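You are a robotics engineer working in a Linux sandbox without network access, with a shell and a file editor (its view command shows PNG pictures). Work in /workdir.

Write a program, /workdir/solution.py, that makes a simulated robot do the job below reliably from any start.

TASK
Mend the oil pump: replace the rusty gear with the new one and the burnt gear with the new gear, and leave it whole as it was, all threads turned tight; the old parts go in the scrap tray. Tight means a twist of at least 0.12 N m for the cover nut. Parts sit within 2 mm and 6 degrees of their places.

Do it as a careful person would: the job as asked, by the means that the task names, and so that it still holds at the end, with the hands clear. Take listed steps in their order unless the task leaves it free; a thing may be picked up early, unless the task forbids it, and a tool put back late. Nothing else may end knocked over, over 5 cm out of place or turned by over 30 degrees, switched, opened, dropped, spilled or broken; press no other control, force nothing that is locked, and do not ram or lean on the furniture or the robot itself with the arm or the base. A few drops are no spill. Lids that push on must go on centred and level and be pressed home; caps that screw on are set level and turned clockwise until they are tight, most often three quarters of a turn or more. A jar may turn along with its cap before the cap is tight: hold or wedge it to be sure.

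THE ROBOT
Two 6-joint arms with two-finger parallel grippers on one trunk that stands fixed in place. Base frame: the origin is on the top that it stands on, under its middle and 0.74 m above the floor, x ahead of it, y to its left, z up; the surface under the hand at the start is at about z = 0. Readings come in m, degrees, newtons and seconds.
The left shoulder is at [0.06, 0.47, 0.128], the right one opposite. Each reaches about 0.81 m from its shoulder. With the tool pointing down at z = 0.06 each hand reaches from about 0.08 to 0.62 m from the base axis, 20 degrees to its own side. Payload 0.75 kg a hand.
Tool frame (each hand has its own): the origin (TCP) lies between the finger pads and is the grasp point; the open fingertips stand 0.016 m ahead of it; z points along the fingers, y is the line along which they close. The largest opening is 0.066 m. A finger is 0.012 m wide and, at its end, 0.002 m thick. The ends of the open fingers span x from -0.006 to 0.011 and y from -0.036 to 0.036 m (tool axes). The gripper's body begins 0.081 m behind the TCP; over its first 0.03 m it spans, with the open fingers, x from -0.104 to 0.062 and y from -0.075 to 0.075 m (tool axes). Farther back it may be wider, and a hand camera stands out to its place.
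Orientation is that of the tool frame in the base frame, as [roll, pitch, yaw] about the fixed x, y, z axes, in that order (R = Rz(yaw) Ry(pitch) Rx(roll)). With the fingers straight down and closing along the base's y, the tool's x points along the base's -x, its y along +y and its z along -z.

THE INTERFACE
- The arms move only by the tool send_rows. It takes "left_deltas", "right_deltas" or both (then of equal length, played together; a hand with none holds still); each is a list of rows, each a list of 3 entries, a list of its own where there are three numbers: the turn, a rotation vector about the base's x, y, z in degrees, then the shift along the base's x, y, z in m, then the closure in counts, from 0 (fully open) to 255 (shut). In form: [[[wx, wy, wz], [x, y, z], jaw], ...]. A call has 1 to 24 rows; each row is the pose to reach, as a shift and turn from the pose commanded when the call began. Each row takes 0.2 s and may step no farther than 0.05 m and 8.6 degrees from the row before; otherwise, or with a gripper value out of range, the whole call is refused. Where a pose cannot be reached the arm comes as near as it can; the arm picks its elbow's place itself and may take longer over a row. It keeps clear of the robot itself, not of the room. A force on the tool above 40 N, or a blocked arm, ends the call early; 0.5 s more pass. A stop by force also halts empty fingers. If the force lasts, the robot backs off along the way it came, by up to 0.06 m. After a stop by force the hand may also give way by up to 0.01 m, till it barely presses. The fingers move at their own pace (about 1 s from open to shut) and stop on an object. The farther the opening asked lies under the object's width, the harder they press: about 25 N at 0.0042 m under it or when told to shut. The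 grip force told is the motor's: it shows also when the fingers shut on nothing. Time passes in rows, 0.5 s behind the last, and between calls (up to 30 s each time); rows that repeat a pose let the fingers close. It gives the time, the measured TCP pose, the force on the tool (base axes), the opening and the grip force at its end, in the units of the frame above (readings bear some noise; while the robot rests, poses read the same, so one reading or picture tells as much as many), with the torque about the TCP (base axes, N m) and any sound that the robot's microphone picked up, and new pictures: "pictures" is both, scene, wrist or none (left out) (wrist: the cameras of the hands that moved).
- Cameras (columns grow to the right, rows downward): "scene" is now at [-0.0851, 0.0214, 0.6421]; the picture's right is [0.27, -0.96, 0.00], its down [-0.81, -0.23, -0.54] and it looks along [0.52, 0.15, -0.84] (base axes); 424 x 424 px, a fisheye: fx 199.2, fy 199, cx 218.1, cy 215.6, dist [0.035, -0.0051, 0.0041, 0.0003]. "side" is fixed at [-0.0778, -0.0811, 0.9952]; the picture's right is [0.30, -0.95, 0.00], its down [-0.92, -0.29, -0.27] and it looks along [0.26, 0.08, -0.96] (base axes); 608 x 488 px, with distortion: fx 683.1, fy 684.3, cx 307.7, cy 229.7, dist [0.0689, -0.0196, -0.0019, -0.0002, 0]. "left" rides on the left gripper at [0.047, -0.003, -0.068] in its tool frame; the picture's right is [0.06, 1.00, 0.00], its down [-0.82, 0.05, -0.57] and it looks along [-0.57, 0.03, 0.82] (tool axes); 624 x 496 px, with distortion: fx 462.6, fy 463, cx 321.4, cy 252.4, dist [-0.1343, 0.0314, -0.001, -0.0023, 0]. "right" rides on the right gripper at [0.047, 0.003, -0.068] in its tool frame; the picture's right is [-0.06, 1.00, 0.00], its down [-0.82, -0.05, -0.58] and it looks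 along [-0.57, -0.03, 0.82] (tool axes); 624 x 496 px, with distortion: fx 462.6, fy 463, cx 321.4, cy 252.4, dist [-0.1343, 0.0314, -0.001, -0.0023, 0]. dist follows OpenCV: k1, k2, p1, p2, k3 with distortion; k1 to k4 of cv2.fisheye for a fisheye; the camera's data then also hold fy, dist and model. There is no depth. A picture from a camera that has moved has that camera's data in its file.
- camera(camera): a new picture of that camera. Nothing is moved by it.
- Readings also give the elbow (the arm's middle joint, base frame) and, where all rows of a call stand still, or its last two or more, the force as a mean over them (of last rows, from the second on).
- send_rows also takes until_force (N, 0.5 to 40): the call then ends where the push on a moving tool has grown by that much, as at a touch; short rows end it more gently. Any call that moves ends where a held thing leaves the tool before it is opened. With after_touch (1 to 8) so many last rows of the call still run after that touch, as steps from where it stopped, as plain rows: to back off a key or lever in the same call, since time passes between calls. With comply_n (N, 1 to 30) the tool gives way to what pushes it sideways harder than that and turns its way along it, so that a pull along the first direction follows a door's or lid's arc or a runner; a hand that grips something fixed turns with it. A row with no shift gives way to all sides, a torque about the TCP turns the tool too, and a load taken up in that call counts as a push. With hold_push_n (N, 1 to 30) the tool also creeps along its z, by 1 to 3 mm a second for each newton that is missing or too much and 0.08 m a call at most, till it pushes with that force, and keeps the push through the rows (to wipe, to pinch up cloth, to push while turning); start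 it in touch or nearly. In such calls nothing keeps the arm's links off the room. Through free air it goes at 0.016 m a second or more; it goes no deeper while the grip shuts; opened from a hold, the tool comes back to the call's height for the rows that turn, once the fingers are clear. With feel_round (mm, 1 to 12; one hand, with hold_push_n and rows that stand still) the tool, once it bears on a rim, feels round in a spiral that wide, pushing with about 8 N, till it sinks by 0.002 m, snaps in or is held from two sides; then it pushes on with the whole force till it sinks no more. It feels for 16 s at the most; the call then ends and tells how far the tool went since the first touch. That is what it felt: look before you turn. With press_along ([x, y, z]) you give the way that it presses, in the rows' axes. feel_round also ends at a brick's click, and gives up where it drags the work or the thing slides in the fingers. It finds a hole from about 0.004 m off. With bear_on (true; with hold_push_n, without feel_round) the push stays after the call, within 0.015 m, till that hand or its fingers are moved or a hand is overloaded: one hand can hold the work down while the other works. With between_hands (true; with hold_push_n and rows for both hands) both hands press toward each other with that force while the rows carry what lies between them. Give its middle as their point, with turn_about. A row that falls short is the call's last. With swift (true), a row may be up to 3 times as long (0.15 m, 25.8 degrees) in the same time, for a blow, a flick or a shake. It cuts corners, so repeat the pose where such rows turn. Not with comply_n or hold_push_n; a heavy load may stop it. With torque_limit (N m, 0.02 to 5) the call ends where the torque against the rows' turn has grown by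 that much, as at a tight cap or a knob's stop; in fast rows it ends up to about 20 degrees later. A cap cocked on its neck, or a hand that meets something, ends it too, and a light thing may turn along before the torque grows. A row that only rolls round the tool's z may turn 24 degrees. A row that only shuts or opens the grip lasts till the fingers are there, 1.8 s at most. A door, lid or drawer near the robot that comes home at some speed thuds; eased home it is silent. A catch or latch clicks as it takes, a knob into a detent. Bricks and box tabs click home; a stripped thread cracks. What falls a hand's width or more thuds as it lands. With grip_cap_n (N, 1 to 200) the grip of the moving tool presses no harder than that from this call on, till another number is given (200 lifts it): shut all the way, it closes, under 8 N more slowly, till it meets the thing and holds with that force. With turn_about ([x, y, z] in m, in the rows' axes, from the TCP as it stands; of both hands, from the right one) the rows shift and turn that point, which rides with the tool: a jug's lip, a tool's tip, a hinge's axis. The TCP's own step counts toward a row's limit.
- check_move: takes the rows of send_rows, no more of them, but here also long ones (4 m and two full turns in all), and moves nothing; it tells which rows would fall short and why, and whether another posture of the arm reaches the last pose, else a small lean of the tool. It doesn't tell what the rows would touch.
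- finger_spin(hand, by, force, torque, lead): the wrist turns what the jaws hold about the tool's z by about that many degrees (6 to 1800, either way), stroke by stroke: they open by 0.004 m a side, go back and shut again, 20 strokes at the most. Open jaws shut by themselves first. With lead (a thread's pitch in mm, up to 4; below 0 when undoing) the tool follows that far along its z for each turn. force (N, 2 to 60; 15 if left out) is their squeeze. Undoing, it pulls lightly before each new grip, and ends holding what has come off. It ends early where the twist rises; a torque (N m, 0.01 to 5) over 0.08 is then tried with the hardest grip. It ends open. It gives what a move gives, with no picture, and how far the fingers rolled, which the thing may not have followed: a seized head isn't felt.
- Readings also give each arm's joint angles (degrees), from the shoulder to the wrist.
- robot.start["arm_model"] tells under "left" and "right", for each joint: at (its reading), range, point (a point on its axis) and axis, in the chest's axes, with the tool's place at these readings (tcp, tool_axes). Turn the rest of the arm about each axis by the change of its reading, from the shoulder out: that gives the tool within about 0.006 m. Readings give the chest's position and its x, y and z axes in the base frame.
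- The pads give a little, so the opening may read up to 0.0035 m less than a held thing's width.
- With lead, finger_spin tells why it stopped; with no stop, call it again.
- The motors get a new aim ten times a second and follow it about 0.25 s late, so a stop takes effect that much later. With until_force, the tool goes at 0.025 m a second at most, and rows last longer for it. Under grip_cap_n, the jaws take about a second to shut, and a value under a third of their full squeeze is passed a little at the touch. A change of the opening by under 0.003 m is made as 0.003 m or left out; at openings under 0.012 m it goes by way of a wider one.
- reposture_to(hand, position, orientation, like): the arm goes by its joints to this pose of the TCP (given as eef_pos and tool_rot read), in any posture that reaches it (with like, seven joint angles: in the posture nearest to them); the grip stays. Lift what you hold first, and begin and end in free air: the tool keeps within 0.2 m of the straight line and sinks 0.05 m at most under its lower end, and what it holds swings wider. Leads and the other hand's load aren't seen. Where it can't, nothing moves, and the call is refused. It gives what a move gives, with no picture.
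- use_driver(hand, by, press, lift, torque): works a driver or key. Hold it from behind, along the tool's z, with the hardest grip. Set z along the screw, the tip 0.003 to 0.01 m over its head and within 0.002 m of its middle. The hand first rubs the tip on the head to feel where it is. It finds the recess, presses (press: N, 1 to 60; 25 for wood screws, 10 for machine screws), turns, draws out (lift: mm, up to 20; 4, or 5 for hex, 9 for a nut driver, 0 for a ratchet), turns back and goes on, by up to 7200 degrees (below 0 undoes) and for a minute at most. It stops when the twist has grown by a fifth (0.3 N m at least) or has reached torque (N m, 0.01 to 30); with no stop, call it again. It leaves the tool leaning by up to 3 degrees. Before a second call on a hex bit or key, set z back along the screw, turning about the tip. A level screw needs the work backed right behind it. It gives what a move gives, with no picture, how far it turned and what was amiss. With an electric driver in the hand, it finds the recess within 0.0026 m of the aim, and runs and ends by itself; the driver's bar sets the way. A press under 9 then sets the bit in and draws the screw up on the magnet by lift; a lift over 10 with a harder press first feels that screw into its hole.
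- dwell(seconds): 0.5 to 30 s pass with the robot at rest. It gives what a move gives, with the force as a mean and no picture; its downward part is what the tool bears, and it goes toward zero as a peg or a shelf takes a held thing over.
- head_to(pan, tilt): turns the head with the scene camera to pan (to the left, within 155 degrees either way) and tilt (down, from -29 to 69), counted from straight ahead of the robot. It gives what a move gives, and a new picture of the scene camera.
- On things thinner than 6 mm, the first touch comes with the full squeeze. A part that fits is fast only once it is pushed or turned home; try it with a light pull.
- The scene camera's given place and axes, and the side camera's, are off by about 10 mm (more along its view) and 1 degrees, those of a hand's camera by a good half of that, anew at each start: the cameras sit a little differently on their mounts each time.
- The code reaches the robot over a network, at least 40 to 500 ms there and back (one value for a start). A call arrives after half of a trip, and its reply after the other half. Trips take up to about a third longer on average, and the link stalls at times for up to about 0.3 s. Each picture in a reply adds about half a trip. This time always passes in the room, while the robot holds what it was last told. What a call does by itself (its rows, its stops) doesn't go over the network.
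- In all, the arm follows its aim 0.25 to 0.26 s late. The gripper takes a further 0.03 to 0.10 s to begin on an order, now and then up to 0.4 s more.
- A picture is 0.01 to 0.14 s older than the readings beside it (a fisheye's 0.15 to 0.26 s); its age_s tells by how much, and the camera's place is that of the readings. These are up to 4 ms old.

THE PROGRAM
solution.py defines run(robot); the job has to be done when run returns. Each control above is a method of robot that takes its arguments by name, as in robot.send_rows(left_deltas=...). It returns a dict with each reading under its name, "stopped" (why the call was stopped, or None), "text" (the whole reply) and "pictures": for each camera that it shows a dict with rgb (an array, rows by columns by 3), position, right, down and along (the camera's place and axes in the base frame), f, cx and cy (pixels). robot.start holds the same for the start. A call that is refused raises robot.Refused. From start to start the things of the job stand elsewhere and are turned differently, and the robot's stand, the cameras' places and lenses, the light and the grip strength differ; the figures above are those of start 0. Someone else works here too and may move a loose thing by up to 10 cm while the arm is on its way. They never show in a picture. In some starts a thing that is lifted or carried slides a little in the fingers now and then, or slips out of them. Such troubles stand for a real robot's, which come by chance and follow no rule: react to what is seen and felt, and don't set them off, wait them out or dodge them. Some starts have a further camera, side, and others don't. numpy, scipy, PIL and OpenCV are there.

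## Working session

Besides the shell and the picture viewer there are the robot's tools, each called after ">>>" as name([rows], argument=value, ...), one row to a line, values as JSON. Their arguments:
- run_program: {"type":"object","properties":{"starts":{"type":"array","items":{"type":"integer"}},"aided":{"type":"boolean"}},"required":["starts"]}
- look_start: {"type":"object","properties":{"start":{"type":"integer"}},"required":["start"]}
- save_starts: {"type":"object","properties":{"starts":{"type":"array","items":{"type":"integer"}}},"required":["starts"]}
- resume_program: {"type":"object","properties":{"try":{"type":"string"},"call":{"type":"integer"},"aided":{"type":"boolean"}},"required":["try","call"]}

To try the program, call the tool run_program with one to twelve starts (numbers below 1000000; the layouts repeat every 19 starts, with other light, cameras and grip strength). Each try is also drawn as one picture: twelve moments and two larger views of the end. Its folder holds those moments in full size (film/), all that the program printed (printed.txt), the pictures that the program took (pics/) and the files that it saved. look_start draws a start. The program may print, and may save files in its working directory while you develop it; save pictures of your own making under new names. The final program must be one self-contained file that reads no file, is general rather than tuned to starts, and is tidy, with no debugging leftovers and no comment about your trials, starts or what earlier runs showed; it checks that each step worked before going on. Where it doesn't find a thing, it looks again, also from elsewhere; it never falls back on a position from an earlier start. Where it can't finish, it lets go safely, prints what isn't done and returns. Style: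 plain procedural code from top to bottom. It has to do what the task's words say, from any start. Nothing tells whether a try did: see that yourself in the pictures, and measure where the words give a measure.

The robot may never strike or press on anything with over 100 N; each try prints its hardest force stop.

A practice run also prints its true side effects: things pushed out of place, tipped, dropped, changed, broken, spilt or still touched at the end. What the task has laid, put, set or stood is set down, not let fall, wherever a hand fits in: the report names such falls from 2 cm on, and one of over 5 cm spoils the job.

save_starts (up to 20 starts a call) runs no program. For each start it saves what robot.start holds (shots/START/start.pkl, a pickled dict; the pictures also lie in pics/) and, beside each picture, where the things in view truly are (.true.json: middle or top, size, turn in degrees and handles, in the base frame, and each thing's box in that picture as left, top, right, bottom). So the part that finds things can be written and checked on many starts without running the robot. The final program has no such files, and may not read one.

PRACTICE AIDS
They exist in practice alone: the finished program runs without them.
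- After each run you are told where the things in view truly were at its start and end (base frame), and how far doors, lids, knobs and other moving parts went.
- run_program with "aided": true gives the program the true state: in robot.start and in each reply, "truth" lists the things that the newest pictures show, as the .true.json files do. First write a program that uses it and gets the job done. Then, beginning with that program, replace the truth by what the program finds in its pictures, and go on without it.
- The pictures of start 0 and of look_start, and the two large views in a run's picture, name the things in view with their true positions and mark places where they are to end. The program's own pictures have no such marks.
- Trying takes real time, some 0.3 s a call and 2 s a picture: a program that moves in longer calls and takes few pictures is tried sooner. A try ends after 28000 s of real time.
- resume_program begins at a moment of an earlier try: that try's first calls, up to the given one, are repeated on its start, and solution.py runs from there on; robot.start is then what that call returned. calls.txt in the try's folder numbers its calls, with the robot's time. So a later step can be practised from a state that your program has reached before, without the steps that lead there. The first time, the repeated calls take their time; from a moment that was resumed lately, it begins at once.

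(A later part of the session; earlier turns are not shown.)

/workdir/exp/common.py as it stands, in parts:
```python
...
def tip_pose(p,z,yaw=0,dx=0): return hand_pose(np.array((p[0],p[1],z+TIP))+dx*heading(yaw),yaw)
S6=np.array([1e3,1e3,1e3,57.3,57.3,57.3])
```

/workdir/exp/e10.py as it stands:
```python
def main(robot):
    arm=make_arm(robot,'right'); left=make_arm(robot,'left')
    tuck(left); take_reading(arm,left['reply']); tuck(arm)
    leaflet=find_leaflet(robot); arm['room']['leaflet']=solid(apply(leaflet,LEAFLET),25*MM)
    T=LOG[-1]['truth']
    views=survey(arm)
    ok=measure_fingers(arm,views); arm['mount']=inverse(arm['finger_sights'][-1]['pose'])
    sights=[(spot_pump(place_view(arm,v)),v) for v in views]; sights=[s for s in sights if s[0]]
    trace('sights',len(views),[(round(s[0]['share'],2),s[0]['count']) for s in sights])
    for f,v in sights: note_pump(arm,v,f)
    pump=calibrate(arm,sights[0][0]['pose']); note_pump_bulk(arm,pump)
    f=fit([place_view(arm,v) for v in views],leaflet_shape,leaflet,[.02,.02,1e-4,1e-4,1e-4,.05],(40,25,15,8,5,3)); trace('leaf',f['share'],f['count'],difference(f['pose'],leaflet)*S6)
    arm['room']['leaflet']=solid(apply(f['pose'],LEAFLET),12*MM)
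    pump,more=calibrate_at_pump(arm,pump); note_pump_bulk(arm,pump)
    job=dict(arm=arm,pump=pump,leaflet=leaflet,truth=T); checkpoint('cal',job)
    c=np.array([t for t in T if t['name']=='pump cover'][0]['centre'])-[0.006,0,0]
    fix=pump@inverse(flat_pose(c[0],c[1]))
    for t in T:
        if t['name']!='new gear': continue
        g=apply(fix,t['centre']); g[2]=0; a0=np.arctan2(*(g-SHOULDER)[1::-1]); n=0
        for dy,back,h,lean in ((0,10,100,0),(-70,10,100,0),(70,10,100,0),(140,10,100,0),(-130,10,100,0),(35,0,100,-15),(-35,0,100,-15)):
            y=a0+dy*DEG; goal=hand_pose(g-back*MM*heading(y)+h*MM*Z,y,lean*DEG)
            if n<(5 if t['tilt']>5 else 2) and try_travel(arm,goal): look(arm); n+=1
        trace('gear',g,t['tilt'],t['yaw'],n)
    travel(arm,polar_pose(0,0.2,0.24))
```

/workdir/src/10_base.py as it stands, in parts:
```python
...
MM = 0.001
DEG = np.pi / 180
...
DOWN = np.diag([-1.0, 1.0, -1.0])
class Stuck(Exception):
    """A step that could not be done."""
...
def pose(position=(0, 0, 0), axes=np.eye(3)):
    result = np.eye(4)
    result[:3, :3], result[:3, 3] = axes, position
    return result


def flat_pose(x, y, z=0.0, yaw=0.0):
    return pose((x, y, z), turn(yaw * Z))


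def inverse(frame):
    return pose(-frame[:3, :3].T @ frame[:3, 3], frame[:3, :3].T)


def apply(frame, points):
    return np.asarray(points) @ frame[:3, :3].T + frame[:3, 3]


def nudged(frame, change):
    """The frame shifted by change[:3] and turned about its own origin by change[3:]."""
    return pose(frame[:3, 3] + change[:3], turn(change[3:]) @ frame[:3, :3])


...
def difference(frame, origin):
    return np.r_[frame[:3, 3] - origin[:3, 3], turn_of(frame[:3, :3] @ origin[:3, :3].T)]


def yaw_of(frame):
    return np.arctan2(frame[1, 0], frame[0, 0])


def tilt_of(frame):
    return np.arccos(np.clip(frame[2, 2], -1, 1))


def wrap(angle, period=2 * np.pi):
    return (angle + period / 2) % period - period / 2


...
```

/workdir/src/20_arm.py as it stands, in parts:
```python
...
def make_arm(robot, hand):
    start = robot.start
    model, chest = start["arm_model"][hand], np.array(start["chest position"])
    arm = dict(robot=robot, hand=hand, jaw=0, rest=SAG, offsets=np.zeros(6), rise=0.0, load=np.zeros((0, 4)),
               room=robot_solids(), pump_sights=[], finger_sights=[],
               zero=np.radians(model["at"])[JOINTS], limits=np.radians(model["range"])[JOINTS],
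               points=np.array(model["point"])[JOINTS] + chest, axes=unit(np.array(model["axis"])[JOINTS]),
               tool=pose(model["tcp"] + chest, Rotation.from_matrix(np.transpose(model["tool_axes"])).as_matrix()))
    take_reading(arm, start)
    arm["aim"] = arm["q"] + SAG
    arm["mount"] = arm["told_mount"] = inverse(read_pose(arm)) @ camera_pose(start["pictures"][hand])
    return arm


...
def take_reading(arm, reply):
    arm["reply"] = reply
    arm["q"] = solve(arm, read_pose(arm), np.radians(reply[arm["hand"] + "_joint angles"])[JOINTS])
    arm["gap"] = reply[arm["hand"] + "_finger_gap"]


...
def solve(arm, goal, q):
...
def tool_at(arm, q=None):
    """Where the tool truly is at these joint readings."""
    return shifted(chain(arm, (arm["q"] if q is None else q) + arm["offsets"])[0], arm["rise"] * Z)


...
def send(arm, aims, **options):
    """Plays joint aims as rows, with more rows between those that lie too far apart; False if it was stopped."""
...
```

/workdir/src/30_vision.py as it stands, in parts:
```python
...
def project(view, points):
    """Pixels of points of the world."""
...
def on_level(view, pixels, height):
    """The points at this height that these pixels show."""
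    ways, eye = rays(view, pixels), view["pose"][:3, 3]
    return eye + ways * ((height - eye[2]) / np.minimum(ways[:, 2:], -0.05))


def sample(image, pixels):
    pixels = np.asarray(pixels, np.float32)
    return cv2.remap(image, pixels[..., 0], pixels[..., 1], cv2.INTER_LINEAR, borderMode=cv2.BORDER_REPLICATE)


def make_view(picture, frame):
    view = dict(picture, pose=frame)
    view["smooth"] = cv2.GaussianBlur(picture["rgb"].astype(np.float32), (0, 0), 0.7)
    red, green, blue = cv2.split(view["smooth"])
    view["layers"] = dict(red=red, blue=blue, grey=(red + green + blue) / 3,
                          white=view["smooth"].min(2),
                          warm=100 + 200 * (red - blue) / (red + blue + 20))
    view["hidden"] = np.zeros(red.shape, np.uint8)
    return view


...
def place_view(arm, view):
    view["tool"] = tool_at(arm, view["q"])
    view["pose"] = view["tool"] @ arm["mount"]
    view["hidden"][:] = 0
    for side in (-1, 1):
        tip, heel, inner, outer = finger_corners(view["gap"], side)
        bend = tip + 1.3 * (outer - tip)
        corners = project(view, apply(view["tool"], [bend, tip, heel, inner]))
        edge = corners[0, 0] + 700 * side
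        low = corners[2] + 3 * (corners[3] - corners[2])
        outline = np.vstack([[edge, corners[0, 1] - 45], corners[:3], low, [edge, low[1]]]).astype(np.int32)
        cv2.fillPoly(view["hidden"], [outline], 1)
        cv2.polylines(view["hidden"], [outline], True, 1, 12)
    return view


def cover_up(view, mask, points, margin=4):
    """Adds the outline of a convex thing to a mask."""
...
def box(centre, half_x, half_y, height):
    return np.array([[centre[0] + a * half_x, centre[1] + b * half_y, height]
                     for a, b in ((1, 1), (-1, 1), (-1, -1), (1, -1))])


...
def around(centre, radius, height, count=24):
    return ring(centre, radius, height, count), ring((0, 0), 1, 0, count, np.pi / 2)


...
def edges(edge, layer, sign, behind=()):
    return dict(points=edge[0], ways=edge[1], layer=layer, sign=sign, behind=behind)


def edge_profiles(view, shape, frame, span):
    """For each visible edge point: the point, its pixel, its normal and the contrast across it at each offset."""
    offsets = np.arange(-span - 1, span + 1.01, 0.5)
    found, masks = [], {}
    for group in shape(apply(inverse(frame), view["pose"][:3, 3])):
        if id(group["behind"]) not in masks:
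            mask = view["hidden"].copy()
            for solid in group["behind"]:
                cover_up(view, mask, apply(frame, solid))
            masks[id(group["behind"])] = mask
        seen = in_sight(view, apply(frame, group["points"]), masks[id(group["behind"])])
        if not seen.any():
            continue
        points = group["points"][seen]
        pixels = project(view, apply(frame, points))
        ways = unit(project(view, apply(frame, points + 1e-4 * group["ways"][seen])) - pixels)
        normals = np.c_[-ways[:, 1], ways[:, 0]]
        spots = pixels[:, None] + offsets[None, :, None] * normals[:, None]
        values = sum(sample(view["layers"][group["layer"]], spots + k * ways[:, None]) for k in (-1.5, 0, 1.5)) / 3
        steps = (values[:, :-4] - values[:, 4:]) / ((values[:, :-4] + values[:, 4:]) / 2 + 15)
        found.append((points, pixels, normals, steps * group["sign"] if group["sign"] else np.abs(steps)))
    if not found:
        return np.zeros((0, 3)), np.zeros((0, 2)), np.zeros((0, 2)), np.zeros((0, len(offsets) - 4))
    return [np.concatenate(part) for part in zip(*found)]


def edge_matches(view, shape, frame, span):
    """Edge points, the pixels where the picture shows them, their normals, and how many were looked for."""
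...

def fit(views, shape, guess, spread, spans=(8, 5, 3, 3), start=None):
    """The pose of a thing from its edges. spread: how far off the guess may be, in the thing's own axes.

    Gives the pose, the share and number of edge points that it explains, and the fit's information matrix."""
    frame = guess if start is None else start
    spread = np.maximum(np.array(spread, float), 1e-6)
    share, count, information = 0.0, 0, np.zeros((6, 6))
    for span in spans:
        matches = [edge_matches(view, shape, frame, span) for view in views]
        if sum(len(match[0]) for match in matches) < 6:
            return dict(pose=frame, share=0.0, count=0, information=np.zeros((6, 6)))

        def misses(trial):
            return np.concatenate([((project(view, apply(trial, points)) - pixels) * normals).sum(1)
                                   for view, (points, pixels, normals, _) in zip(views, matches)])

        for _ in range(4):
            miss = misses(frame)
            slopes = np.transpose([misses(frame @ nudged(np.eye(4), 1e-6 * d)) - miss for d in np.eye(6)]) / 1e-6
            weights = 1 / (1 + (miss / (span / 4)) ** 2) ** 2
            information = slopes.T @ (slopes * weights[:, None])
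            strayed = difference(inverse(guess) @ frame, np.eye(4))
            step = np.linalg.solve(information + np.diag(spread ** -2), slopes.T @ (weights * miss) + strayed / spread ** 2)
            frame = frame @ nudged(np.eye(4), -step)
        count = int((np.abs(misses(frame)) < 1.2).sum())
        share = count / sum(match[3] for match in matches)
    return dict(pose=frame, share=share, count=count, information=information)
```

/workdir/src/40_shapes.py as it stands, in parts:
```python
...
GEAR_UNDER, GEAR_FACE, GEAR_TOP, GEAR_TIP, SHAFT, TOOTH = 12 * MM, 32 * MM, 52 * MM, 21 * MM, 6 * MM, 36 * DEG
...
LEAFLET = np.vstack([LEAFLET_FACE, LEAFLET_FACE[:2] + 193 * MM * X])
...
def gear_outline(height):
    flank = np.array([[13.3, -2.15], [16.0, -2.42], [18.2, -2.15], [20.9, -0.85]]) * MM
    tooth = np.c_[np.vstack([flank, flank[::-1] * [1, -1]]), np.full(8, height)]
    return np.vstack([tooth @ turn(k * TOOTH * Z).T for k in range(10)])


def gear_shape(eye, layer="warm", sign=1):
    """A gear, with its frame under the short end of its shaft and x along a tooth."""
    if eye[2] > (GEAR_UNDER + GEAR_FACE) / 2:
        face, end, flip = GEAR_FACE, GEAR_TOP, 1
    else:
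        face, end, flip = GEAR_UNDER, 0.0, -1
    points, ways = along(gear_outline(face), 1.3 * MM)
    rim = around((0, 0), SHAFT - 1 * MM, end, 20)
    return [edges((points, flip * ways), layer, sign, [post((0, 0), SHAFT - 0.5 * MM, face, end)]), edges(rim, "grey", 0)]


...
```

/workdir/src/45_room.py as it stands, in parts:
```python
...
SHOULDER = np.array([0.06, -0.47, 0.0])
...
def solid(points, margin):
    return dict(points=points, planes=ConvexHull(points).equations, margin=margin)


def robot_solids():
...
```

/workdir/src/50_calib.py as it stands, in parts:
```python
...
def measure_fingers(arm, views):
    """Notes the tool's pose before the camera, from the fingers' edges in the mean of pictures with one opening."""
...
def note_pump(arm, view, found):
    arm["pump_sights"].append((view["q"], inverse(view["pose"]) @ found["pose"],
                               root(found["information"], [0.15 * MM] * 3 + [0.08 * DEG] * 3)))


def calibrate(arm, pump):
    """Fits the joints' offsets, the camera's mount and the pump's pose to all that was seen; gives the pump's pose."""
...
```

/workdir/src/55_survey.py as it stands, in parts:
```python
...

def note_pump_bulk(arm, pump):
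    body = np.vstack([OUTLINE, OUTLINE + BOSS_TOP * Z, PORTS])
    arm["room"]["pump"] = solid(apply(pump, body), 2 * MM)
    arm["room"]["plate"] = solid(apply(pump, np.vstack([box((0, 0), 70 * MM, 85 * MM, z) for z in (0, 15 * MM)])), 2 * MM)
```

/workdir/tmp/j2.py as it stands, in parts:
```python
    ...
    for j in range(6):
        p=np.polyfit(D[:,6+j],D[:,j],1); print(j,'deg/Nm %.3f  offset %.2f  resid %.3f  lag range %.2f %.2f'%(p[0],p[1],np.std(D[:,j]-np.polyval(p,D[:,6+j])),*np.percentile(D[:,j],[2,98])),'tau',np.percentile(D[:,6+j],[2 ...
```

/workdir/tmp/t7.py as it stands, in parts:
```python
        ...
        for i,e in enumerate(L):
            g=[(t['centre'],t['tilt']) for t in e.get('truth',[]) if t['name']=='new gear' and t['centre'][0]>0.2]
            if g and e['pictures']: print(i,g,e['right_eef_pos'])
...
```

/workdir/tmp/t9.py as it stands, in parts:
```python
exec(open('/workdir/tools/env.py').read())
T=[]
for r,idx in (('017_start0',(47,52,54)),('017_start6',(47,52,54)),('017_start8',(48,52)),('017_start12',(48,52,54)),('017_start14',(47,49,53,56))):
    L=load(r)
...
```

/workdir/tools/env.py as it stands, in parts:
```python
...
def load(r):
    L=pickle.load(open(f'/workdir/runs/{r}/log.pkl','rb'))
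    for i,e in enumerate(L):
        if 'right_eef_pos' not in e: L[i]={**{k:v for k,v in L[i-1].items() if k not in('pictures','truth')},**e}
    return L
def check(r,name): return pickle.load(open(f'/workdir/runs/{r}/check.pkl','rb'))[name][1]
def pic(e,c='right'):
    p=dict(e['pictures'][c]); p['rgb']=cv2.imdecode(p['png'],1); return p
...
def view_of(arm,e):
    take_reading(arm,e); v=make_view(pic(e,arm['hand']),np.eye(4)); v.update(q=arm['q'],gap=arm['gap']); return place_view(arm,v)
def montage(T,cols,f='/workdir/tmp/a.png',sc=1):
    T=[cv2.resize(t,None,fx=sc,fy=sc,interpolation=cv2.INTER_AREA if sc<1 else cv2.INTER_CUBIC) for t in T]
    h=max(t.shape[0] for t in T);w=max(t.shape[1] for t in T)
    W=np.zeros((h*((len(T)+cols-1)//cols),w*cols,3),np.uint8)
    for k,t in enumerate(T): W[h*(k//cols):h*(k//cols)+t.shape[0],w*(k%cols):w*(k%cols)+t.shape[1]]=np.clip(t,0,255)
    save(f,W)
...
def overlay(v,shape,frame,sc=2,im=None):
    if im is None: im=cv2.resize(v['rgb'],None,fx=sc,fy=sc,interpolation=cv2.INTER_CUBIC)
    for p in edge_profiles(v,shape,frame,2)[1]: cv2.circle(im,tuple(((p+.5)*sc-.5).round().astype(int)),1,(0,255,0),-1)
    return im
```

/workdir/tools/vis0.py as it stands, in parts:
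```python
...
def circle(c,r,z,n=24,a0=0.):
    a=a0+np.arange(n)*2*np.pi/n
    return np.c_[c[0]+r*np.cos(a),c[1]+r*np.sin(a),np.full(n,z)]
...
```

View /workdir/tmp/a.png

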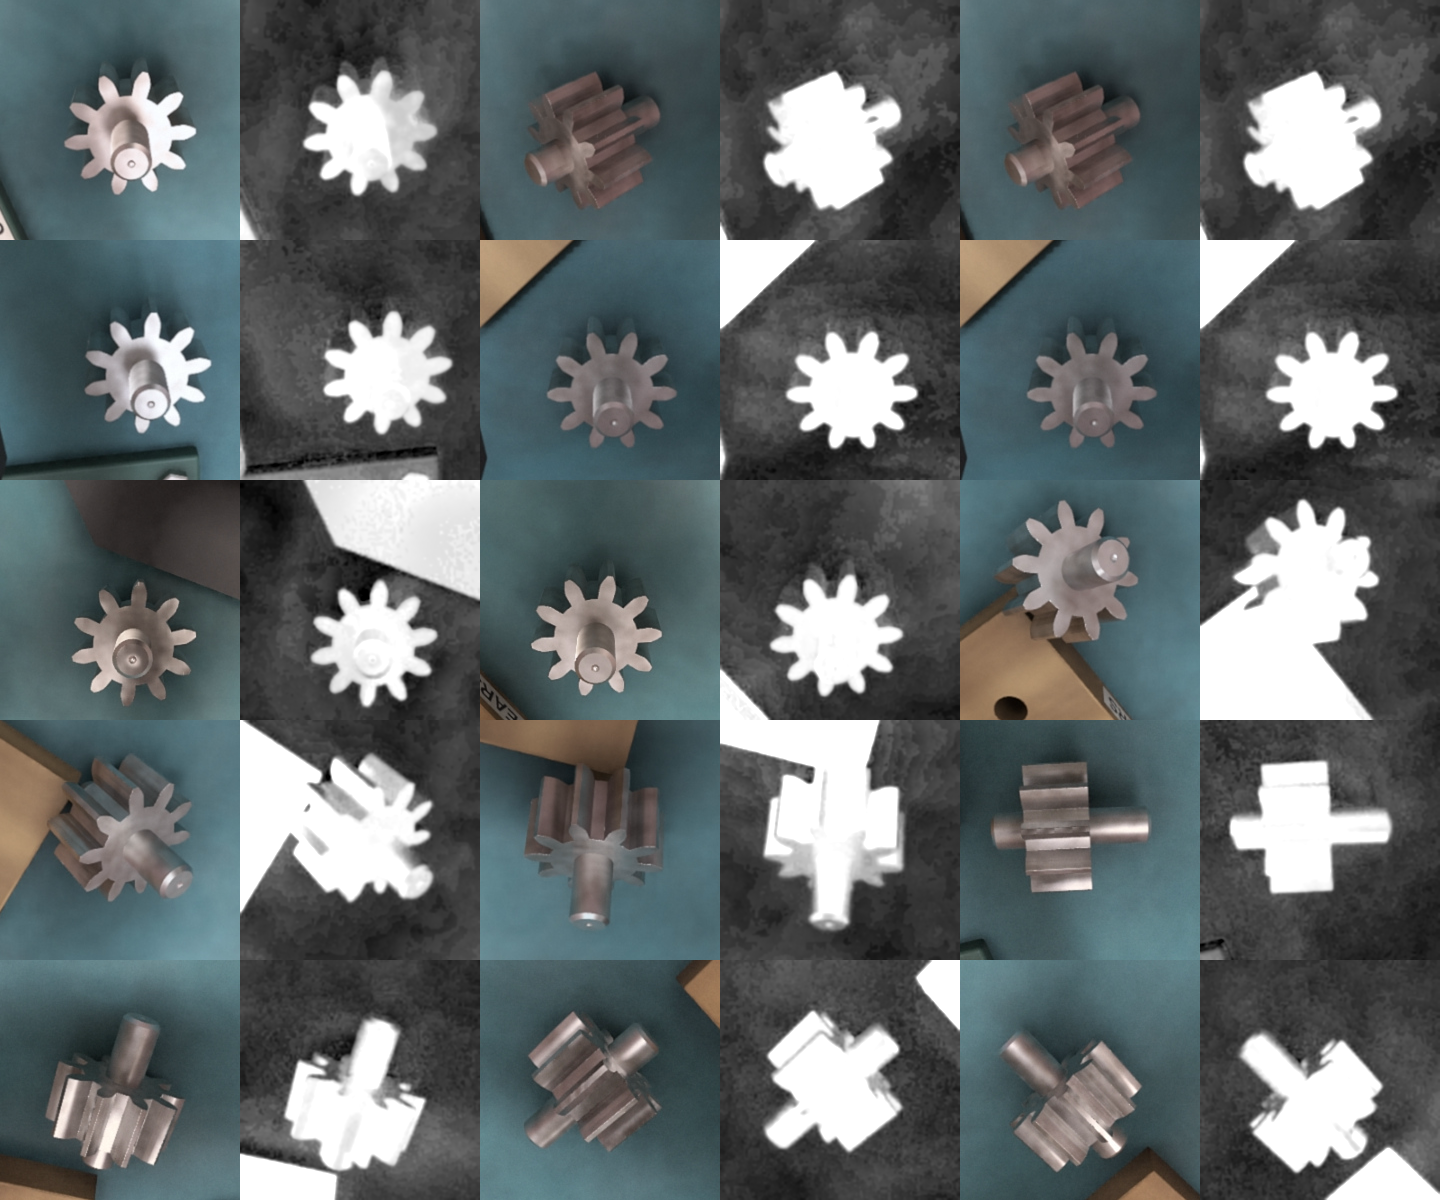

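```bash
cd /workdir && python3 - <<'E'
s=open('src/30_vision.py').read()
a=s.index('def make_view'); b=s.index('    for side in (-1, 1):\n        tip, heel')
s=s[:a]+'''def make_view(picture, frame, mat=(1, 1, 1)):
    """A picture with its camera's pose and its layers; mat is the colour that the layer "warm" takes as neutral."""
    smooth = cv2.GaussianBlur(picture["rgb"].astype(np.float32), (0, 0), 0.7)
    red, green, blue = cv2.split(smooth)
    layers = dict(red=red, blue=blue, grey=(red + green + blue) / 3, white=smooth.min(2),
                  warm=red / np.float32(mat[0]) - blue / np.float32(mat[2]))
    return dict(picture, pose=frame, smooth=smooth, mat=np.float32(mat), layers=layers, hidden=np.zeros(red.shape, np.uint8))


def look(arm):
    """A picture of the hand camera, with its true pose and with the fingers masked."""
    send(arm, [arm["aim"]], pictures="wrist")
    return place_view(arm, dict(arm["reply"]["pictures"][arm["hand"]], q=arm["q"], gap=arm["gap"]))


def place_view(arm, picture):
    tool = tool_at(arm, picture["q"])
    view = dict(make_view(picture, tool @ arm["mount"], arm["mat"]), tool=tool)
'''+s[b:]
s=s.replace('''        steps = (values[:, :-4] - values[:, 4:]) / ((values[:, :-4] + values[:, 4:]) / 2 + 15)
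''','''        light = sample(view["layers"]["grey"], spots).mean(1, keepdims=True) + 15
        steps = (values[:, :-4] - values[:, 4:]) / light
''')
a=s.index('def fit(')
s=s[:a]+'''def fit(views, shape, guess, spread, spans=(8, 5, 3, 3), start=None, glow=1e-3):
    """The pose of a thing from its edges. spread: how far off the guess may be, in the thing's own axes;
    glow: by how many pixels the picture may show its outline grown or shrunk.

    Gives the pose, the share and number of edge points that it explains, and the fit's information matrix."""
    frame, grown = guess if start is None else start, 0.0
    spread = np.maximum(np.r_[spread, glow], 1e-6)
    share, count, information = 0.0, 0, np.zeros((7, 7))
    for span in spans:
        matches = [edge_matches(view, shape, frame, span) for view in views]
        if sum(len(match[0]) for match in matches) < 6:
            return dict(pose=frame, share=0.0, count=0, information=np.zeros((6, 6)))

        def misses(trial):
            return grown + np.concatenate([((project(view, apply(trial, points)) - pixels) * normals).sum(1)
                                           for view, (points, pixels, normals, _) in zip(views, matches)])

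        for _ in range(4):
            miss = misses(frame)
            slopes = np.transpose([misses(frame @ nudged(np.eye(4), 1e-6 * d)) - miss for d in np.eye(6)]) / 1e-6
            slopes = np.c_[slopes, np.ones(len(miss))]
            weights = 1 / (1 + (miss / max(span / 4, 1.0)) ** 2) ** 2
            information = slopes.T @ (slopes * weights[:, None])
            strayed = np.r_[difference(inverse(guess) @ frame, np.eye(4)), grown]
            step = np.linalg.solve(information + np.diag(spread ** -2), slopes.T @ (weights * miss) + strayed / spread ** 2)
            frame, grown = frame @ nudged(np.eye(4), -step[:6]), grown - step[6]
        count = int((np.abs(misses(frame)) < 1.2).sum())
        share = count / sum(match[3] for match in matches)
    return dict(pose=frame, share=share, count=count, information=information[:6, :6], grown=grown)


'''
open('src/30_vision.py','w').write(s)
s=open('src/20_arm.py').read()
s=s.replace("room=robot_solids(),","room=robot_solids(), mat=np.ones(3),")
open('src/20_arm.py','w').write(s)
s=open('src/55_survey.py').read()
s=s.replace('''def note_pump_bulk''','''def mat_colour(views):
    """The mat's red, green and blue, as shares of its green."""
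    red, green, blue = np.vstack([view["smooth"][::4, ::4].reshape(-1, 3) for view in views]).T
    teal = (red < 0.88 * green) & (blue > 0.88 * green) & (blue < 1.35 * green) & (green > 50)
    if teal.sum() < 1000:
        raise Stuck("the bench is not to be seen")
    return np.array([np.median(red[teal] / green[teal]), 1.0, np.median(blue[teal] / green[teal])])


def note_pump_bulk''')
open('src/55_survey.py','w').write(s)
s=open('tools/env.py').read()
s=s.replace("take_reading(arm,e); v=make_view(pic(e,arm['hand']),np.eye(4)); v.update(q=arm['q'],gap=arm['gap']); return place_view(arm,v)","arm.setdefault('mat',np.ones(3)); take_reading(arm,e); return place_view(arm,dict(pic(e,arm['hand']),q=arm['q'],gap=arm['gap']))")
s+='''S6=np.array([1e3,1e3,1e3,57.3,57.3,57.3])
def views_of(arm,L,a,b): return [view_of(arm,L[i]) for i in range(a,min(b,len(L))) if 'right' in L[i]['pictures']]
'''
open('tools/env.py','w').write(s)
E
cat > tmp/t10.py <<'E'
exec(open('/workdir/tools/env.py').read())
res=[];T=[]
for r in ('017_start0','017_start6','017_start8','017_start12','017_start14'):
    L=load(r); job=check(r,'cal'); arm=job['arm']; pump=job['pump']
    V=views_of(arm,L,6,46); arm['mat']=mat_colour(V[:10]); V=views_of(arm,L,6,46)
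    arm['pump_sights']=[]; arm['finger_sights']=[]; measure_fingers(arm,V[:9]); sh=[]
    for v in V[-10:]:
        f=fit([v],closed_pump_shape,pump,[.01]*3+[.05]*3,(6,4,3)); note_pump(arm,v,f); sh.append(f['share'])
    pump=calibrate(arm,pump); print(r,arm['mat'],'misfit %.2f'%arm['misfit'],np.mean(sh),arm['mount'][:3,3]*1e3,arm['finger_sights'][0]['share'])
    c=np.array([t for t in job['truth'] if t['name']=='pump cover'][0]['centre'])-[0.006,0,0]; fix=pump@inverse(flat_pose(c[0],c[1]))
    C=views_of(arm,L,46,99)
    for t in job['truth']:
        if t['name']!='new gear' or t['tilt']>5: continue
        g=fix@flat_pose(*t['centre'][:2],0,t['yaw']*DEG)
        W=[v for v in C if np.linalg.norm(v['tool'][:2,3]-g[:2,3])<0.03]
        for v in W:
            f=max((fit([v],gear_shape,g@flat_pose(0,0,0,p*DEG),[.003,.003,1e-4,1e-3,1e-3,.2],glow=1) for p in (0,12,24)),key=lambda f:f['share'])
            if f['share']<0.3: continue
            f2=fit([v],gear_shape,f['pose'],[.003,.003,.003,.05,.05,.2],(3,3),glow=1)
            print('  ',(f['pose'][:3,3]-g[:3,3])*1e3,'%.1f %.2f grown %.2f'%(wrap(yaw_of(f['pose'])-yaw_of(g),TOOTH)/DEG,f['share'],f['grown']),'free',np.r_[(apply(f2['pose'],0.02*Z)-apply(f['pose'],0.02*Z))*1e3,tilt_of(f2['pose'])/DEG],'%.2f %.2f'%(f2['share'],f2['grown']))
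            p,px,n,_=edge_matches(v,gear_shape,f['pose'],4); k=np.abs(p[:,2]-GEAR_FACE)<1e-6
            w=apply(inverse(f['pose']),on_level(v,px[k],GEAR_FACE)); a=np.arctan2(w[:,1],w[:,0]); a=np.abs(wrap(a,TOOTH)); rr=np.hypot(w[:,0],w[:,1]); res.append(np.c_[rr*np.cos(a),rr*np.sin(a)])
            T.append(overlay(v,gear_shape,f['pose'],2)[60:500,420:860])
im=np.zeros((440,440,3),np.uint8)
for p in np.vstack(res)*1e3: cv2.circle(im,(int((p[0]-11)*40),int(400-p[1]*40)),1,(255,255,255),-1)
o=gear_outline(0)[:10,:2]*1e3; cv2.polylines(im,[np.c_[(o[:,0]-11)*40,400-o[:,1]*40].astype(np.int32)],False,(255,0,0))
montage(T[::2][:5]+[im],3)
E
python3 tmp/t10.py
```

```text
017_start0 [0.77 1.   1.05] misfit 0.98 0.9429080025777624 [ 49.44   0.28 -70.63] 1.0
   [0.31 1.35 0.03] 0.6 0.87 grown 0.86 free [-0.22 -1.07  2.5   0.49] 0.95 0.47
   [0.28 0.99 0.03] 0.6 0.90 grown 0.90 free [-1.08 -0.28  2.38  0.54] 0.94 0.52
017_start6 [0.72 1.   1.09] misfit 0.76 0.9277121300068847 [ 52.41  -3.45 -72.37] 1.0
   [-0.43  0.56  0.03] -0.1 0.87 grown 0.72 free [-0.   -0.86  1.74  0.55] 0.94 0.46
   [-0.3   0.61  0.03] -0.0 0.88 grown 0.77 free [-0.82 -0.38  1.83  0.61] 0.94 0.49
   [-1.75 -1.47  0.  ] -0.5 0.89 grown 0.55 free [ 0.13 -0.12  0.01  0.88] 0.92 0.53
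   [-1.66 -1.03  0.01] -0.4 0.90 grown 0.58 free [-0.31  0.32  0.7   0.74] 0.93 0.50
017_start8 [0.77 1.   1.01] misfit 0.76 0.938464642579123 [ 51.44   5.36 -72.  ] 1.0
   [-0.23  0.27  0.03] 0.3 0.89 grown 0.72 free [-0.61  0.64  2.08  0.83] 0.95 0.38
   [-0.63  0.91  0.03] 0.3 0.91 grown 0.62 free [ 0.06 -0.61  2.03  1.11] 0.97 0.38
   [-0.38  0.19  0.03] 0.0 0.88 grown 0.66 free [-0.4  -0.75  1.79  0.77] 0.94 0.36
   [-0.21  0.09  0.03] 0.1 0.89 grown 0.68 free [-0.63  0.33  1.69  0.71] 0.93 0.36
017_start12 [0.73 1.   1.07] misfit 0.61 0.9348349740405146 [ 42.3    4.04 -60.95] 1.0
   [-0.09 -0.31  0.01] 0.1 0.88 grown 0.54 free [-0.14 -0.38  0.7   0.64] 0.92 0.44
   [-0.05 -0.3   0.02] 0.1 0.89 grown 0.62 free [-0.48 -0.12  0.99  0.59] 0.95 0.46
017_start14 [0.75 1.   1.05] misfit 0.56 0.9397522520605872 [ 46.43   8.12 -66.53] 1.0
```

View /workdir/tmp/a.png

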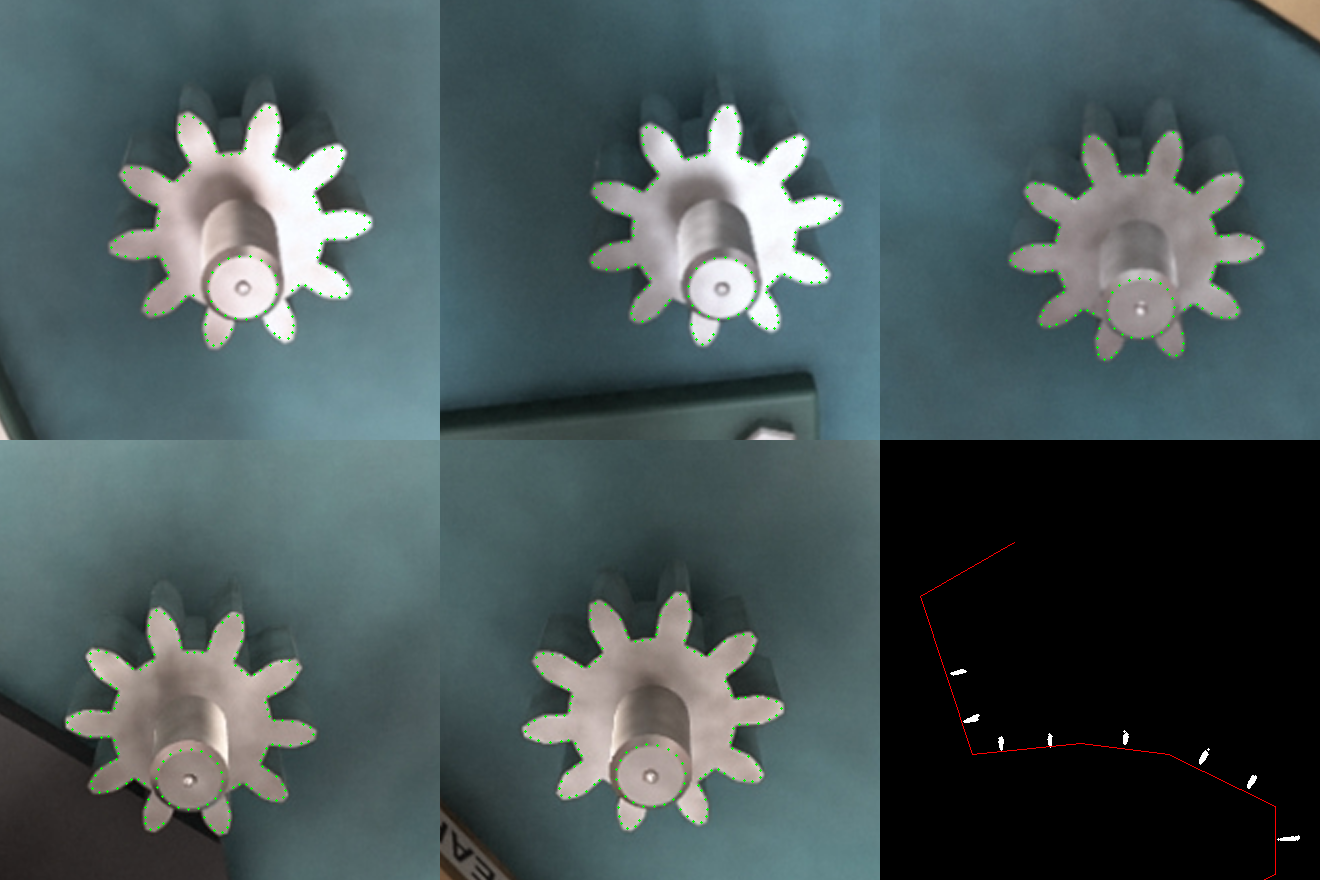

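```bash
cd /workdir && python3 - <<'E'
s=open('src/40_shapes.py').read()
s=s.replace("flank = np.array([[13.3, -2.15], [16.0, -2.42], [18.2, -2.15], [20.9, -0.85]]) * MM","flank = np.array([[13.35, -2.1], [16.2, -2.6], [18.3, -2.35], [21.1, -0.95]]) * MM")
s=s.replace("rim = around((0, 0), SHAFT - 1 * MM, end, 20)","rim = around((0, 0), SHAFT - 1.15 * MM, end, 20)")
open('src/40_shapes.py','w').write(s)
E
python3 tmp/t10.py
cat > tmp/t11.py <<'E'
exec(open('/workdir/tools/env.py').read())
L=load('013_start2'); job=check('013_start2','gearsin'); arm=job['arm']; pump=job['pump']
V=[(i,view_of(arm,e)) for i,e in enumerate(L) if 'right' in e['pictures']]; arm['mat']=mat_colour([v for i,v in V]); T=[]
print(open('/workdir/runs/013_start2/printed.txt').read()[:1500])
for i,v in V[1:]:
    v=place_view(arm,v)
    if abs(v['gap']-0.011)>0.002: continue
    g=v['tool']@pose((0.0025,0,0.053),DOWN)
    f=max((fit([v],gear_shape,g@flat_pose(0,0,0,p*DEG),[.003,.003,.003,.05,.05,.2],glow=1) for p in (0,12,24)),key=lambda f:f['share'])
    h=inverse(v['tool'])@f['pose']; print(i,apply(h,0.02*Z)*1e3,h[:3,2]*57,f['share'],f['count'],f.get('grown'))
    T.append(overlay(v,gear_shape,f['pose'],1))
montage(T[:6],3,sc=0.8)
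E
python3 tmp/t11.py
```

```text
017_start0 [0.77 1.   1.05] misfit 0.98 0.9429080025777624 [ 49.44   0.28 -70.63] 1.0
   [0.32 1.36 0.03] 0.5 1.00 grown 0.38 free [-0.13 -0.57  1.6   0.32] 1.00 0.10
   [0.3  0.98 0.03] 0.6 1.00 grown 0.44 free [-0.74 -0.1   1.71  0.17] 1.00 0.16
017_start6 [0.72 1.   1.09] misfit 0.76 0.9277121300068847 [ 52.41  -3.45 -72.37] 1.0
   [-0.44  0.56  0.02] -0.1 1.00 grown 0.26 free [ 0.01 -0.36  0.9   0.14] 1.00 0.11
   [-0.29  0.61  0.02] -0.0 1.00 grown 0.31 free [-0.43 -0.13  1.03  0.13] 1.00 0.14
   [-1.74 -1.46 -0.  ] -0.4 0.98 grown 0.13 free [ 0.05 -0.01 -0.15  0.22] 0.98 0.17
   [-1.66 -1.04 -0.  ] -0.4 0.97 grown 0.14 free [ 0.01  0.04 -0.06  0.28] 0.96 0.18
017_start8 [0.77 1.   1.01] misfit 0.76 0.938464642579123 [ 51.44   5.36 -72.  ] 1.0
   [-0.22  0.25  0.03] 0.3 0.99 grown 0.26 free [-0.37  0.57  1.59  0.05] 0.99 0.04
   [-0.62  0.91  0.02] 0.4 0.99 grown 0.20 free [ 0.02 -0.18  1.27  0.36] 0.99 -0.00
   [-0.38  0.2   0.02] 0.0 0.99 grown 0.19 free [-0.24 -0.34  1.03  0.17] 0.99 0.00
   [-0.2   0.1   0.02] 0.1 1.00 grown 0.23 free [-0.46  0.14  1.17  0.12] 1.00 0.02
017_start12 [0.73 1.   1.07] misfit 0.61 0.9348349740405146 [ 42.3    4.04 -60.95] 1.0
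   [-0.1  -0.31 -0.  ] 0.1 0.99 grown 0.05 free [ 0.02 -0.01  0.03  0.12] 0.99 0.04
   [-0.04 -0.3   0.01] 0.1 1.00 grown 0.15 free [-0.05 -0.03  0.24  0.2 ] 1.00 0.07
017_start14 [0.75 1.   1.05] misfit 0.56 0.9397522520605872 [ 46.43   8.12 -66.53] 1.0
[798|9] gear [ 375.13 -206.66    0.04] -9.307 0.461 [([0.267, -0.372, 0.026], -173.0, 0), ([0.379, -0.22, 0.026], -47.0, 0)]
[805|16] pin 6 0 [ 0.02 -0.17 -0.36]
[806|17] sunk [-0.37 -0.41 -0.72] [ 0.09 -0.03  0.  ] [-2.9, -2.0, 0.7]
[807|18] grip tip [ 377.96 -206.57   36.32] yaw -0.0 tilt 0.3 gap 10.9 28.800 F [-3.9, -3.1, 0.3] Mz 0.000 None
[809|20] held [-1.67 -0.53  2.01 -1.12  0.69 -0.08] 0.800 64 [([0.267, -0.372, 0.026], -173.0, 0), ([0.378, -0.221, 0.105], -47.0, 1)]
[811|22] held [-0.08  0.28  0.09 -0.23 -0.13 -0.03] 0.200 16 [([0.267, -0.372, 0.026], -173.0, 0), ([0.229, -0.003, 0.1], -54.0, 2)]
[822|33] pin 7 3 [-0.29 -0.13  0.56]
[823|34] sunk [ 0.47  0.75 -1.41] [-0.27 -0.09  0.28] [-1.1, -3.9, -1.8]
[825|36] 0.012 [0.46 1.04 0.72] [-1.3, -4.4, -1.5]
[826|37] 0.008 [0.55 0.26 0.  ] [0.8, 1.9, 0.8]
[827|38] 0.004 [ 0.52  0.43 -0.77] [0.1, 1.3, 0.7]
[828|39] 0.000 [ 0.62  0.81 -1.18] [-0.6, -2.8, -0.1]
[829|40] -0.002 [ 0.81  1.08 -2.3 ] [0.3, -1.0, 7.1]
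[830|41] [([0.267, -0.372, 0.026], -173.0, 0), ([0.23, -0.002, 0.042], -54.0, 0)]
[833|44] [([0.267, -0.372, 0.026], -173.0, 0), ([0.23, -0.002, 0.042], -54.0, 0)]
[839|50] gear [ 266.2  -362.56    0.06] 9.006 0.399 [([0.267, -0.372, 0.026], -173.0, 0), ([0.23, -0.002, 0.042], -54.0, 0)]
[851|62] pin 9 2 [-0.36 -0.27 -0.16]
[852|63] sunk [ 1.06 -0.03  0.09] [-0.07 -0.05 -0.37] [-2.7, -0.4, 0.0]
[853|64] grip tip [ 267.62 -362.52   36.71] yaw 0.4 tilt 0.2 gap 10.9 29.000 F [-2.1, -0.7, 3.1] Mz 0.010 None
[855|66] h
20 [ 3.22 -0.1  32.58] [ -0.03   0.19 -57.  ] 0.9753086419753086 79 -0.002553051336361558
22 [ 3.12 -0.12 32.37] [  0.38   0.51 -57.  ] 0.5061728395061729 41 -0.41600487048582907
35 [ 3.3  -0.03 32.53] [ -0.26   0.09 -57.  ] 0.7777777777777778 63 -0.08594737579540522
41 [ 3.25  0.21 32.42] [ -0.06  -0.62 -57.  ] 0.9506172839506173 77 -0.05226146339179421
66 [ 1.38 -0.16 32.24] [  0.18   0.43 -57.  ] 0.85 68 0.017526134576588887
68 [ 0.01 -0.4  34.31] [  3.61   0.85 -56.88] 0.32926829268292684 27 0.04379295671446001
87 [ 1.34 -0.19 32.41] [  0.16   0.5  -57.  ] 0.7692307692307693 60 -0.14075983788096244
93 [ 1.51 -0.12 32.25] [ -0.22   0.17 -57.  ] 0.6794871794871795 53 -0.1308995524194031
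```

View /workdir/tmp/a.png

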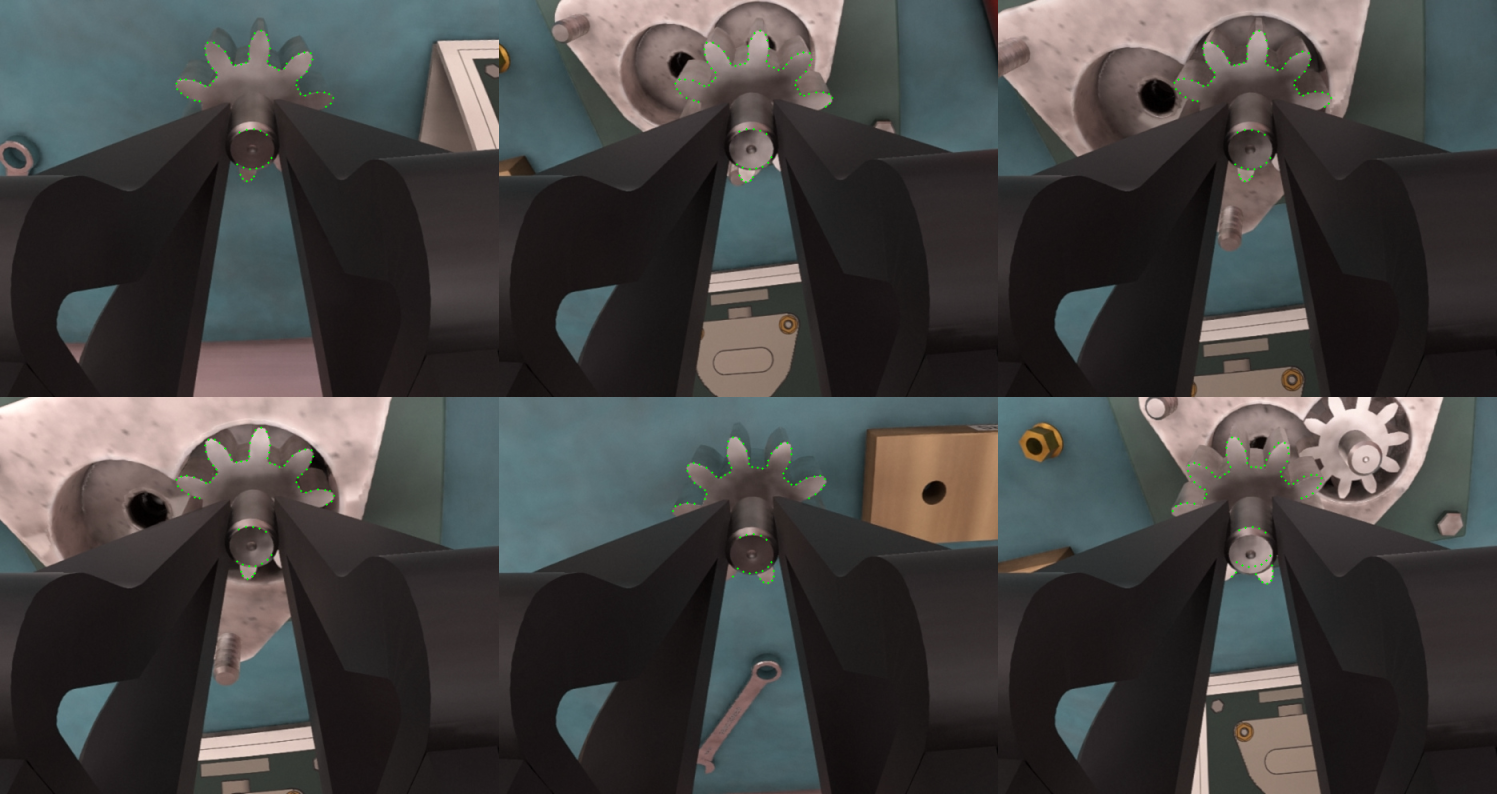

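```bash
cd /workdir && cat > src/52_map.py <<'E'
# ---------------------------------------------------------------- a map of the bench

CELL = 3 * MM
CELLS = np.mgrid[-0.06:0.72:CELL, -0.63:0.42:CELL, 0:1][..., 0].transpose(1, 2, 0)
TRAY_HALVES, TRAY_RIM, TRAY_FLOOR = np.array([85, 60]) * MM, 28 * MM, 4 * MM


def mat_colour(views):
    """The mat's red, green and blue, as shares of its green."""
    red, green, blue = np.vstack([view["smooth"][::4, ::4].reshape(-1, 3) for view in views]).T
    teal = (red < 0.88 * green) & (blue > 0.88 * green) & (blue < 1.35 * green) & (green > 50)
    if teal.sum() < 1000:
        raise Stuck("the bench is not to be seen")
    return np.array([np.median(red[teal] / green[teal]), 1.0, np.median(blue[teal] / green[teal])])


def tints(view):
    """For each pixel, by how much it is redder and bluer than the mat."""
    logs = np.log(cv2.GaussianBlur(view["smooth"], (0, 0), 0.8) / view["mat"] + 5)
    return logs[..., ::2] - logs[..., 1:2]


def stuffs(tint):
    """What each pixel or cell is made of, to judge by its tint."""
    red, blue = tint[..., 0], tint[..., 1]
    return dict(mat=(np.abs(red) < 0.13) & (np.abs(blue) < 0.1), red=red > 0.8,
                steel=(red > 0.14) & (red < 0.62) & (blue > -0.25), yellow=(red > 0.3) & (red < 0.8) & (blue < -0.28))


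def screen(arm, view, names):
    """A mask of the fingers, their load and the named solids."""
    mask = view["hidden"].copy()
    for name in names:
        if name in arm["room"]:
            corners = arm["room"][name]["points"]
            points = np.linspace(corners, corners[::-1], 9).reshape(-1, 3)
            local = apply(inverse(view["pose"]), points)
            ahead = local[:, 2] > 0.7 * np.hypot(local[:, 0], local[:, 1])
            if ahead.sum() > 2:
                cover_up(view, mask, points[ahead], 2)
    for ball in arm["load"]:
        cover_up(view, mask, apply(view["tool"], ball[:3] + ball[3] * np.r_[np.eye(3), -np.eye(3)]))
    return mask


def bench_map(arm, views, height):
    """What each cell at this height is made of, by the median of the views that show it."""
    cells, layers = CELLS + height * Z, []
    for view in views:
        pixels, eye = project(view, cells), view["pose"][:3, 3]
        far = np.linalg.norm(cells - eye, axis=-1)
        seen = (pixels > 1).all(-1) & (pixels < np.array(view["hidden"].shape[::-1]) - 2).all(-1)
        seen &= ((cells - eye) @ view["pose"][:3, 2] > 0.6 * far) & (eye[2] > 0.45 * far)
        seen &= sample(screen(arm, view, ("leaflet", "pump", "pole foot", "pole collar", "pole", "base")), pixels) == 0
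        layers.append(np.where(seen[..., None], sample(tints(view), pixels), np.inf))
    layers = np.sort(layers, 0)
    count = np.isfinite(layers).sum(0)
    middle = np.take_along_axis(layers, (np.maximum(count - 1, 0) // 2)[None], 0)[0]
    return stuffs(np.where(count > 0, middle, np.nan))


def footprint(points, margin=0.0):
    """The cells under a convex thing."""
    mask = np.zeros(CELLS.shape[:2], np.uint8)
    hull = cv2.convexHull(((points[:, :2] - CELLS[0, 0, :2]) / CELL)[:, ::-1].round().astype(np.int32))
    cv2.fillConvexPoly(mask, hull, 1)
    return depth_in(mask == 0) <= margin


def depth_in(mask):
    """For each cell, how far it lies inside the mask."""
    return cv2.distanceTransform(mask.astype(np.uint8), cv2.DIST_L2, 5) * CELL


def largest_patch(mask):
    """The pose, long side along x, and the half sides of the rectangle round a mask's largest patch."""
    mask = cv2.morphologyEx(mask.astype(np.uint8), cv2.MORPH_OPEN, np.ones((3, 3)))
    _, labels, stats, _ = cv2.connectedComponentsWithStats(cv2.dilate(mask, np.ones((5, 5))))
    if len(stats) < 2:
        return None, np.zeros(2)
    points = CELLS[(labels == 1 + stats[1:, 4].argmax()) & (mask > 0)][:, :2]
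    centre, sides, angle = cv2.minAreaRect((points / MM).astype(np.float32))
    yaw = (angle + 90 * (sides[1] > sides[0])) * DEG
    return flat_pose(centre[0] * MM, centre[1] * MM, 0, yaw), (np.sort(sides)[::-1] * MM + CELL) / 2


def block(frame, halves, height):
    return apply(frame, np.vstack([box((0, 0), *halves, z) for z in (0, height)]))


def peaks(depth, least, apart):
    """The places of a map's peaks, highest first."""
    depth, places = depth.copy(), []
    while depth.max() > least:
        top = CELLS.reshape(-1, 3)[depth.argmax()]
        near = np.linalg.norm(CELLS - top, axis=-1) < apart
        places.append(CELLS[near & (depth > 0.8 * depth.max())].mean(0))
        depth[near] = 0
    return places


def steel_lumps(arm, made_of):
    """Places in the open where steel as thick as a gear lies."""
    steel = cv2.morphologyEx(made_of["steel"].astype(np.uint8), cv2.MORPH_CLOSE, np.ones((2, 2))) > 0
    for name in ("leaflet", "pump", "pole foot", "base plate", "left base", "tray", "cover"):
        if name in arm["room"]:
            steel &= ~footprint(arm["room"][name]["points"], 2 * MM)
    ringed = cv2.blur(made_of["mat"].astype(np.float32), (25, 25)) > 0.22
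    in_reach = np.linalg.norm(CELLS - SHOULDER, axis=-1) < 0.66
    return peaks(depth_in(steel) * (ringed & in_reach), 7.5 * MM, 32 * MM)


E
python3 - <<'E'
s=open('/workdir/src/55_survey.py').read()
a=s.index('def mat_colour'); b=s.index('def note_pump_bulk')
open('/workdir/src/55_survey.py','w').write(s[:a]+s[b:])
E
cat > tmp/t12.py <<'E'
exec(open('/workdir/tools/env.py').read())
import time
T=[]
for r in sys.argv[1:]:
    L=load(r); job=check(r,'cal'); arm=job['arm']; pump=job['pump']
    V=views_of(arm,L,6,46); arm['mat']=mat_colour(V[:10]); V=views_of(arm,L,6,46)
    c=np.array([t for t in job['truth'] if t['name']=='pump cover'][0]['centre'])-[0.006,0,0]; fix=pump@inverse(flat_pose(c[0],c[1]))
    tt={}
    for t in job['truth']:
        if 'centre' in t: tt.setdefault(t['name'],[]).append(fix@flat_pose(*t['centre'][:2],0,t['yaw']*DEG))
    lf=tt['leaflet'][0]@flat_pose(0,0,0,90*DEG)@flat_pose(-0.0965,0)
    W=[dict(v,hidden=screen(arm,v,['pump','pole'])) for v in V]
    g=job['leaflet']
    f=fit(W,leaflet_shape,g,[.02,.02,1e-4,1e-4,1e-4,.05],(60,40,25,15,8,5,3)); print(r,'leaf',f['share'],f['count'],difference(f['pose'],lf)[[0,1,5]]*[1e3,1e3,57],difference(g,lf)[[0,1,5]]*[1e3,1e3,57])
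    arm['room']['leaflet']=solid(apply(f['pose'],LEAFLET),0.012)
    t0=time.time(); m=bench_map(arm,V,0.022); t1=time.time()-t0
    tray,h=largest_patch(m['red']); d=difference(tray,tt['scrap tray'][0]); print('  tray',d[:2]*1e3,wrap(yaw_of(tray)-yaw_of(tt['scrap tray'][0]),np.pi)/DEG,h*1e3,'t %.2f'%t1)
    arm['room']['tray']=solid(block(tray,TRAY_HALVES,TRAY_RIM),0.003)
    rack,h=largest_patch(m['yellow']&(CELLS[...,1]>-0.56)); print('  rack',difference(rack,tt['gear rack'][0])[:2]*1e3,h*1e3)
    print('  lumps',[(min(np.linalg.norm(p-g[:3,3]) for g in tt['new gear'])*1e3).round() for p in steel_lumps(arm,m)])
    im=np.zeros(CELLS.shape,np.uint8)
    for k,c in (('mat',(0,90,90)),('red',(255,0,0)),('steel',(220,220,220)),('yellow',(255,200,0))): im[m[k]]=c
    T.append(im[::-1,::-1])
montage(T,3,sc=1.4)
E
python3 tmp/t12.py 017_start0 017_start6 017_start8 017_start12 017_start14
```

```text
Traceback (most recent call last):
  File "/workdir/tmp/t12.py", line 11, in <module>
    lf=tt['leaflet'][0]@flat_pose(0,0,0,90*DEG)@flat_pose(-0.0965,0)
       ~~^^^^^^^^^^^
KeyError: 'leaflet'
```

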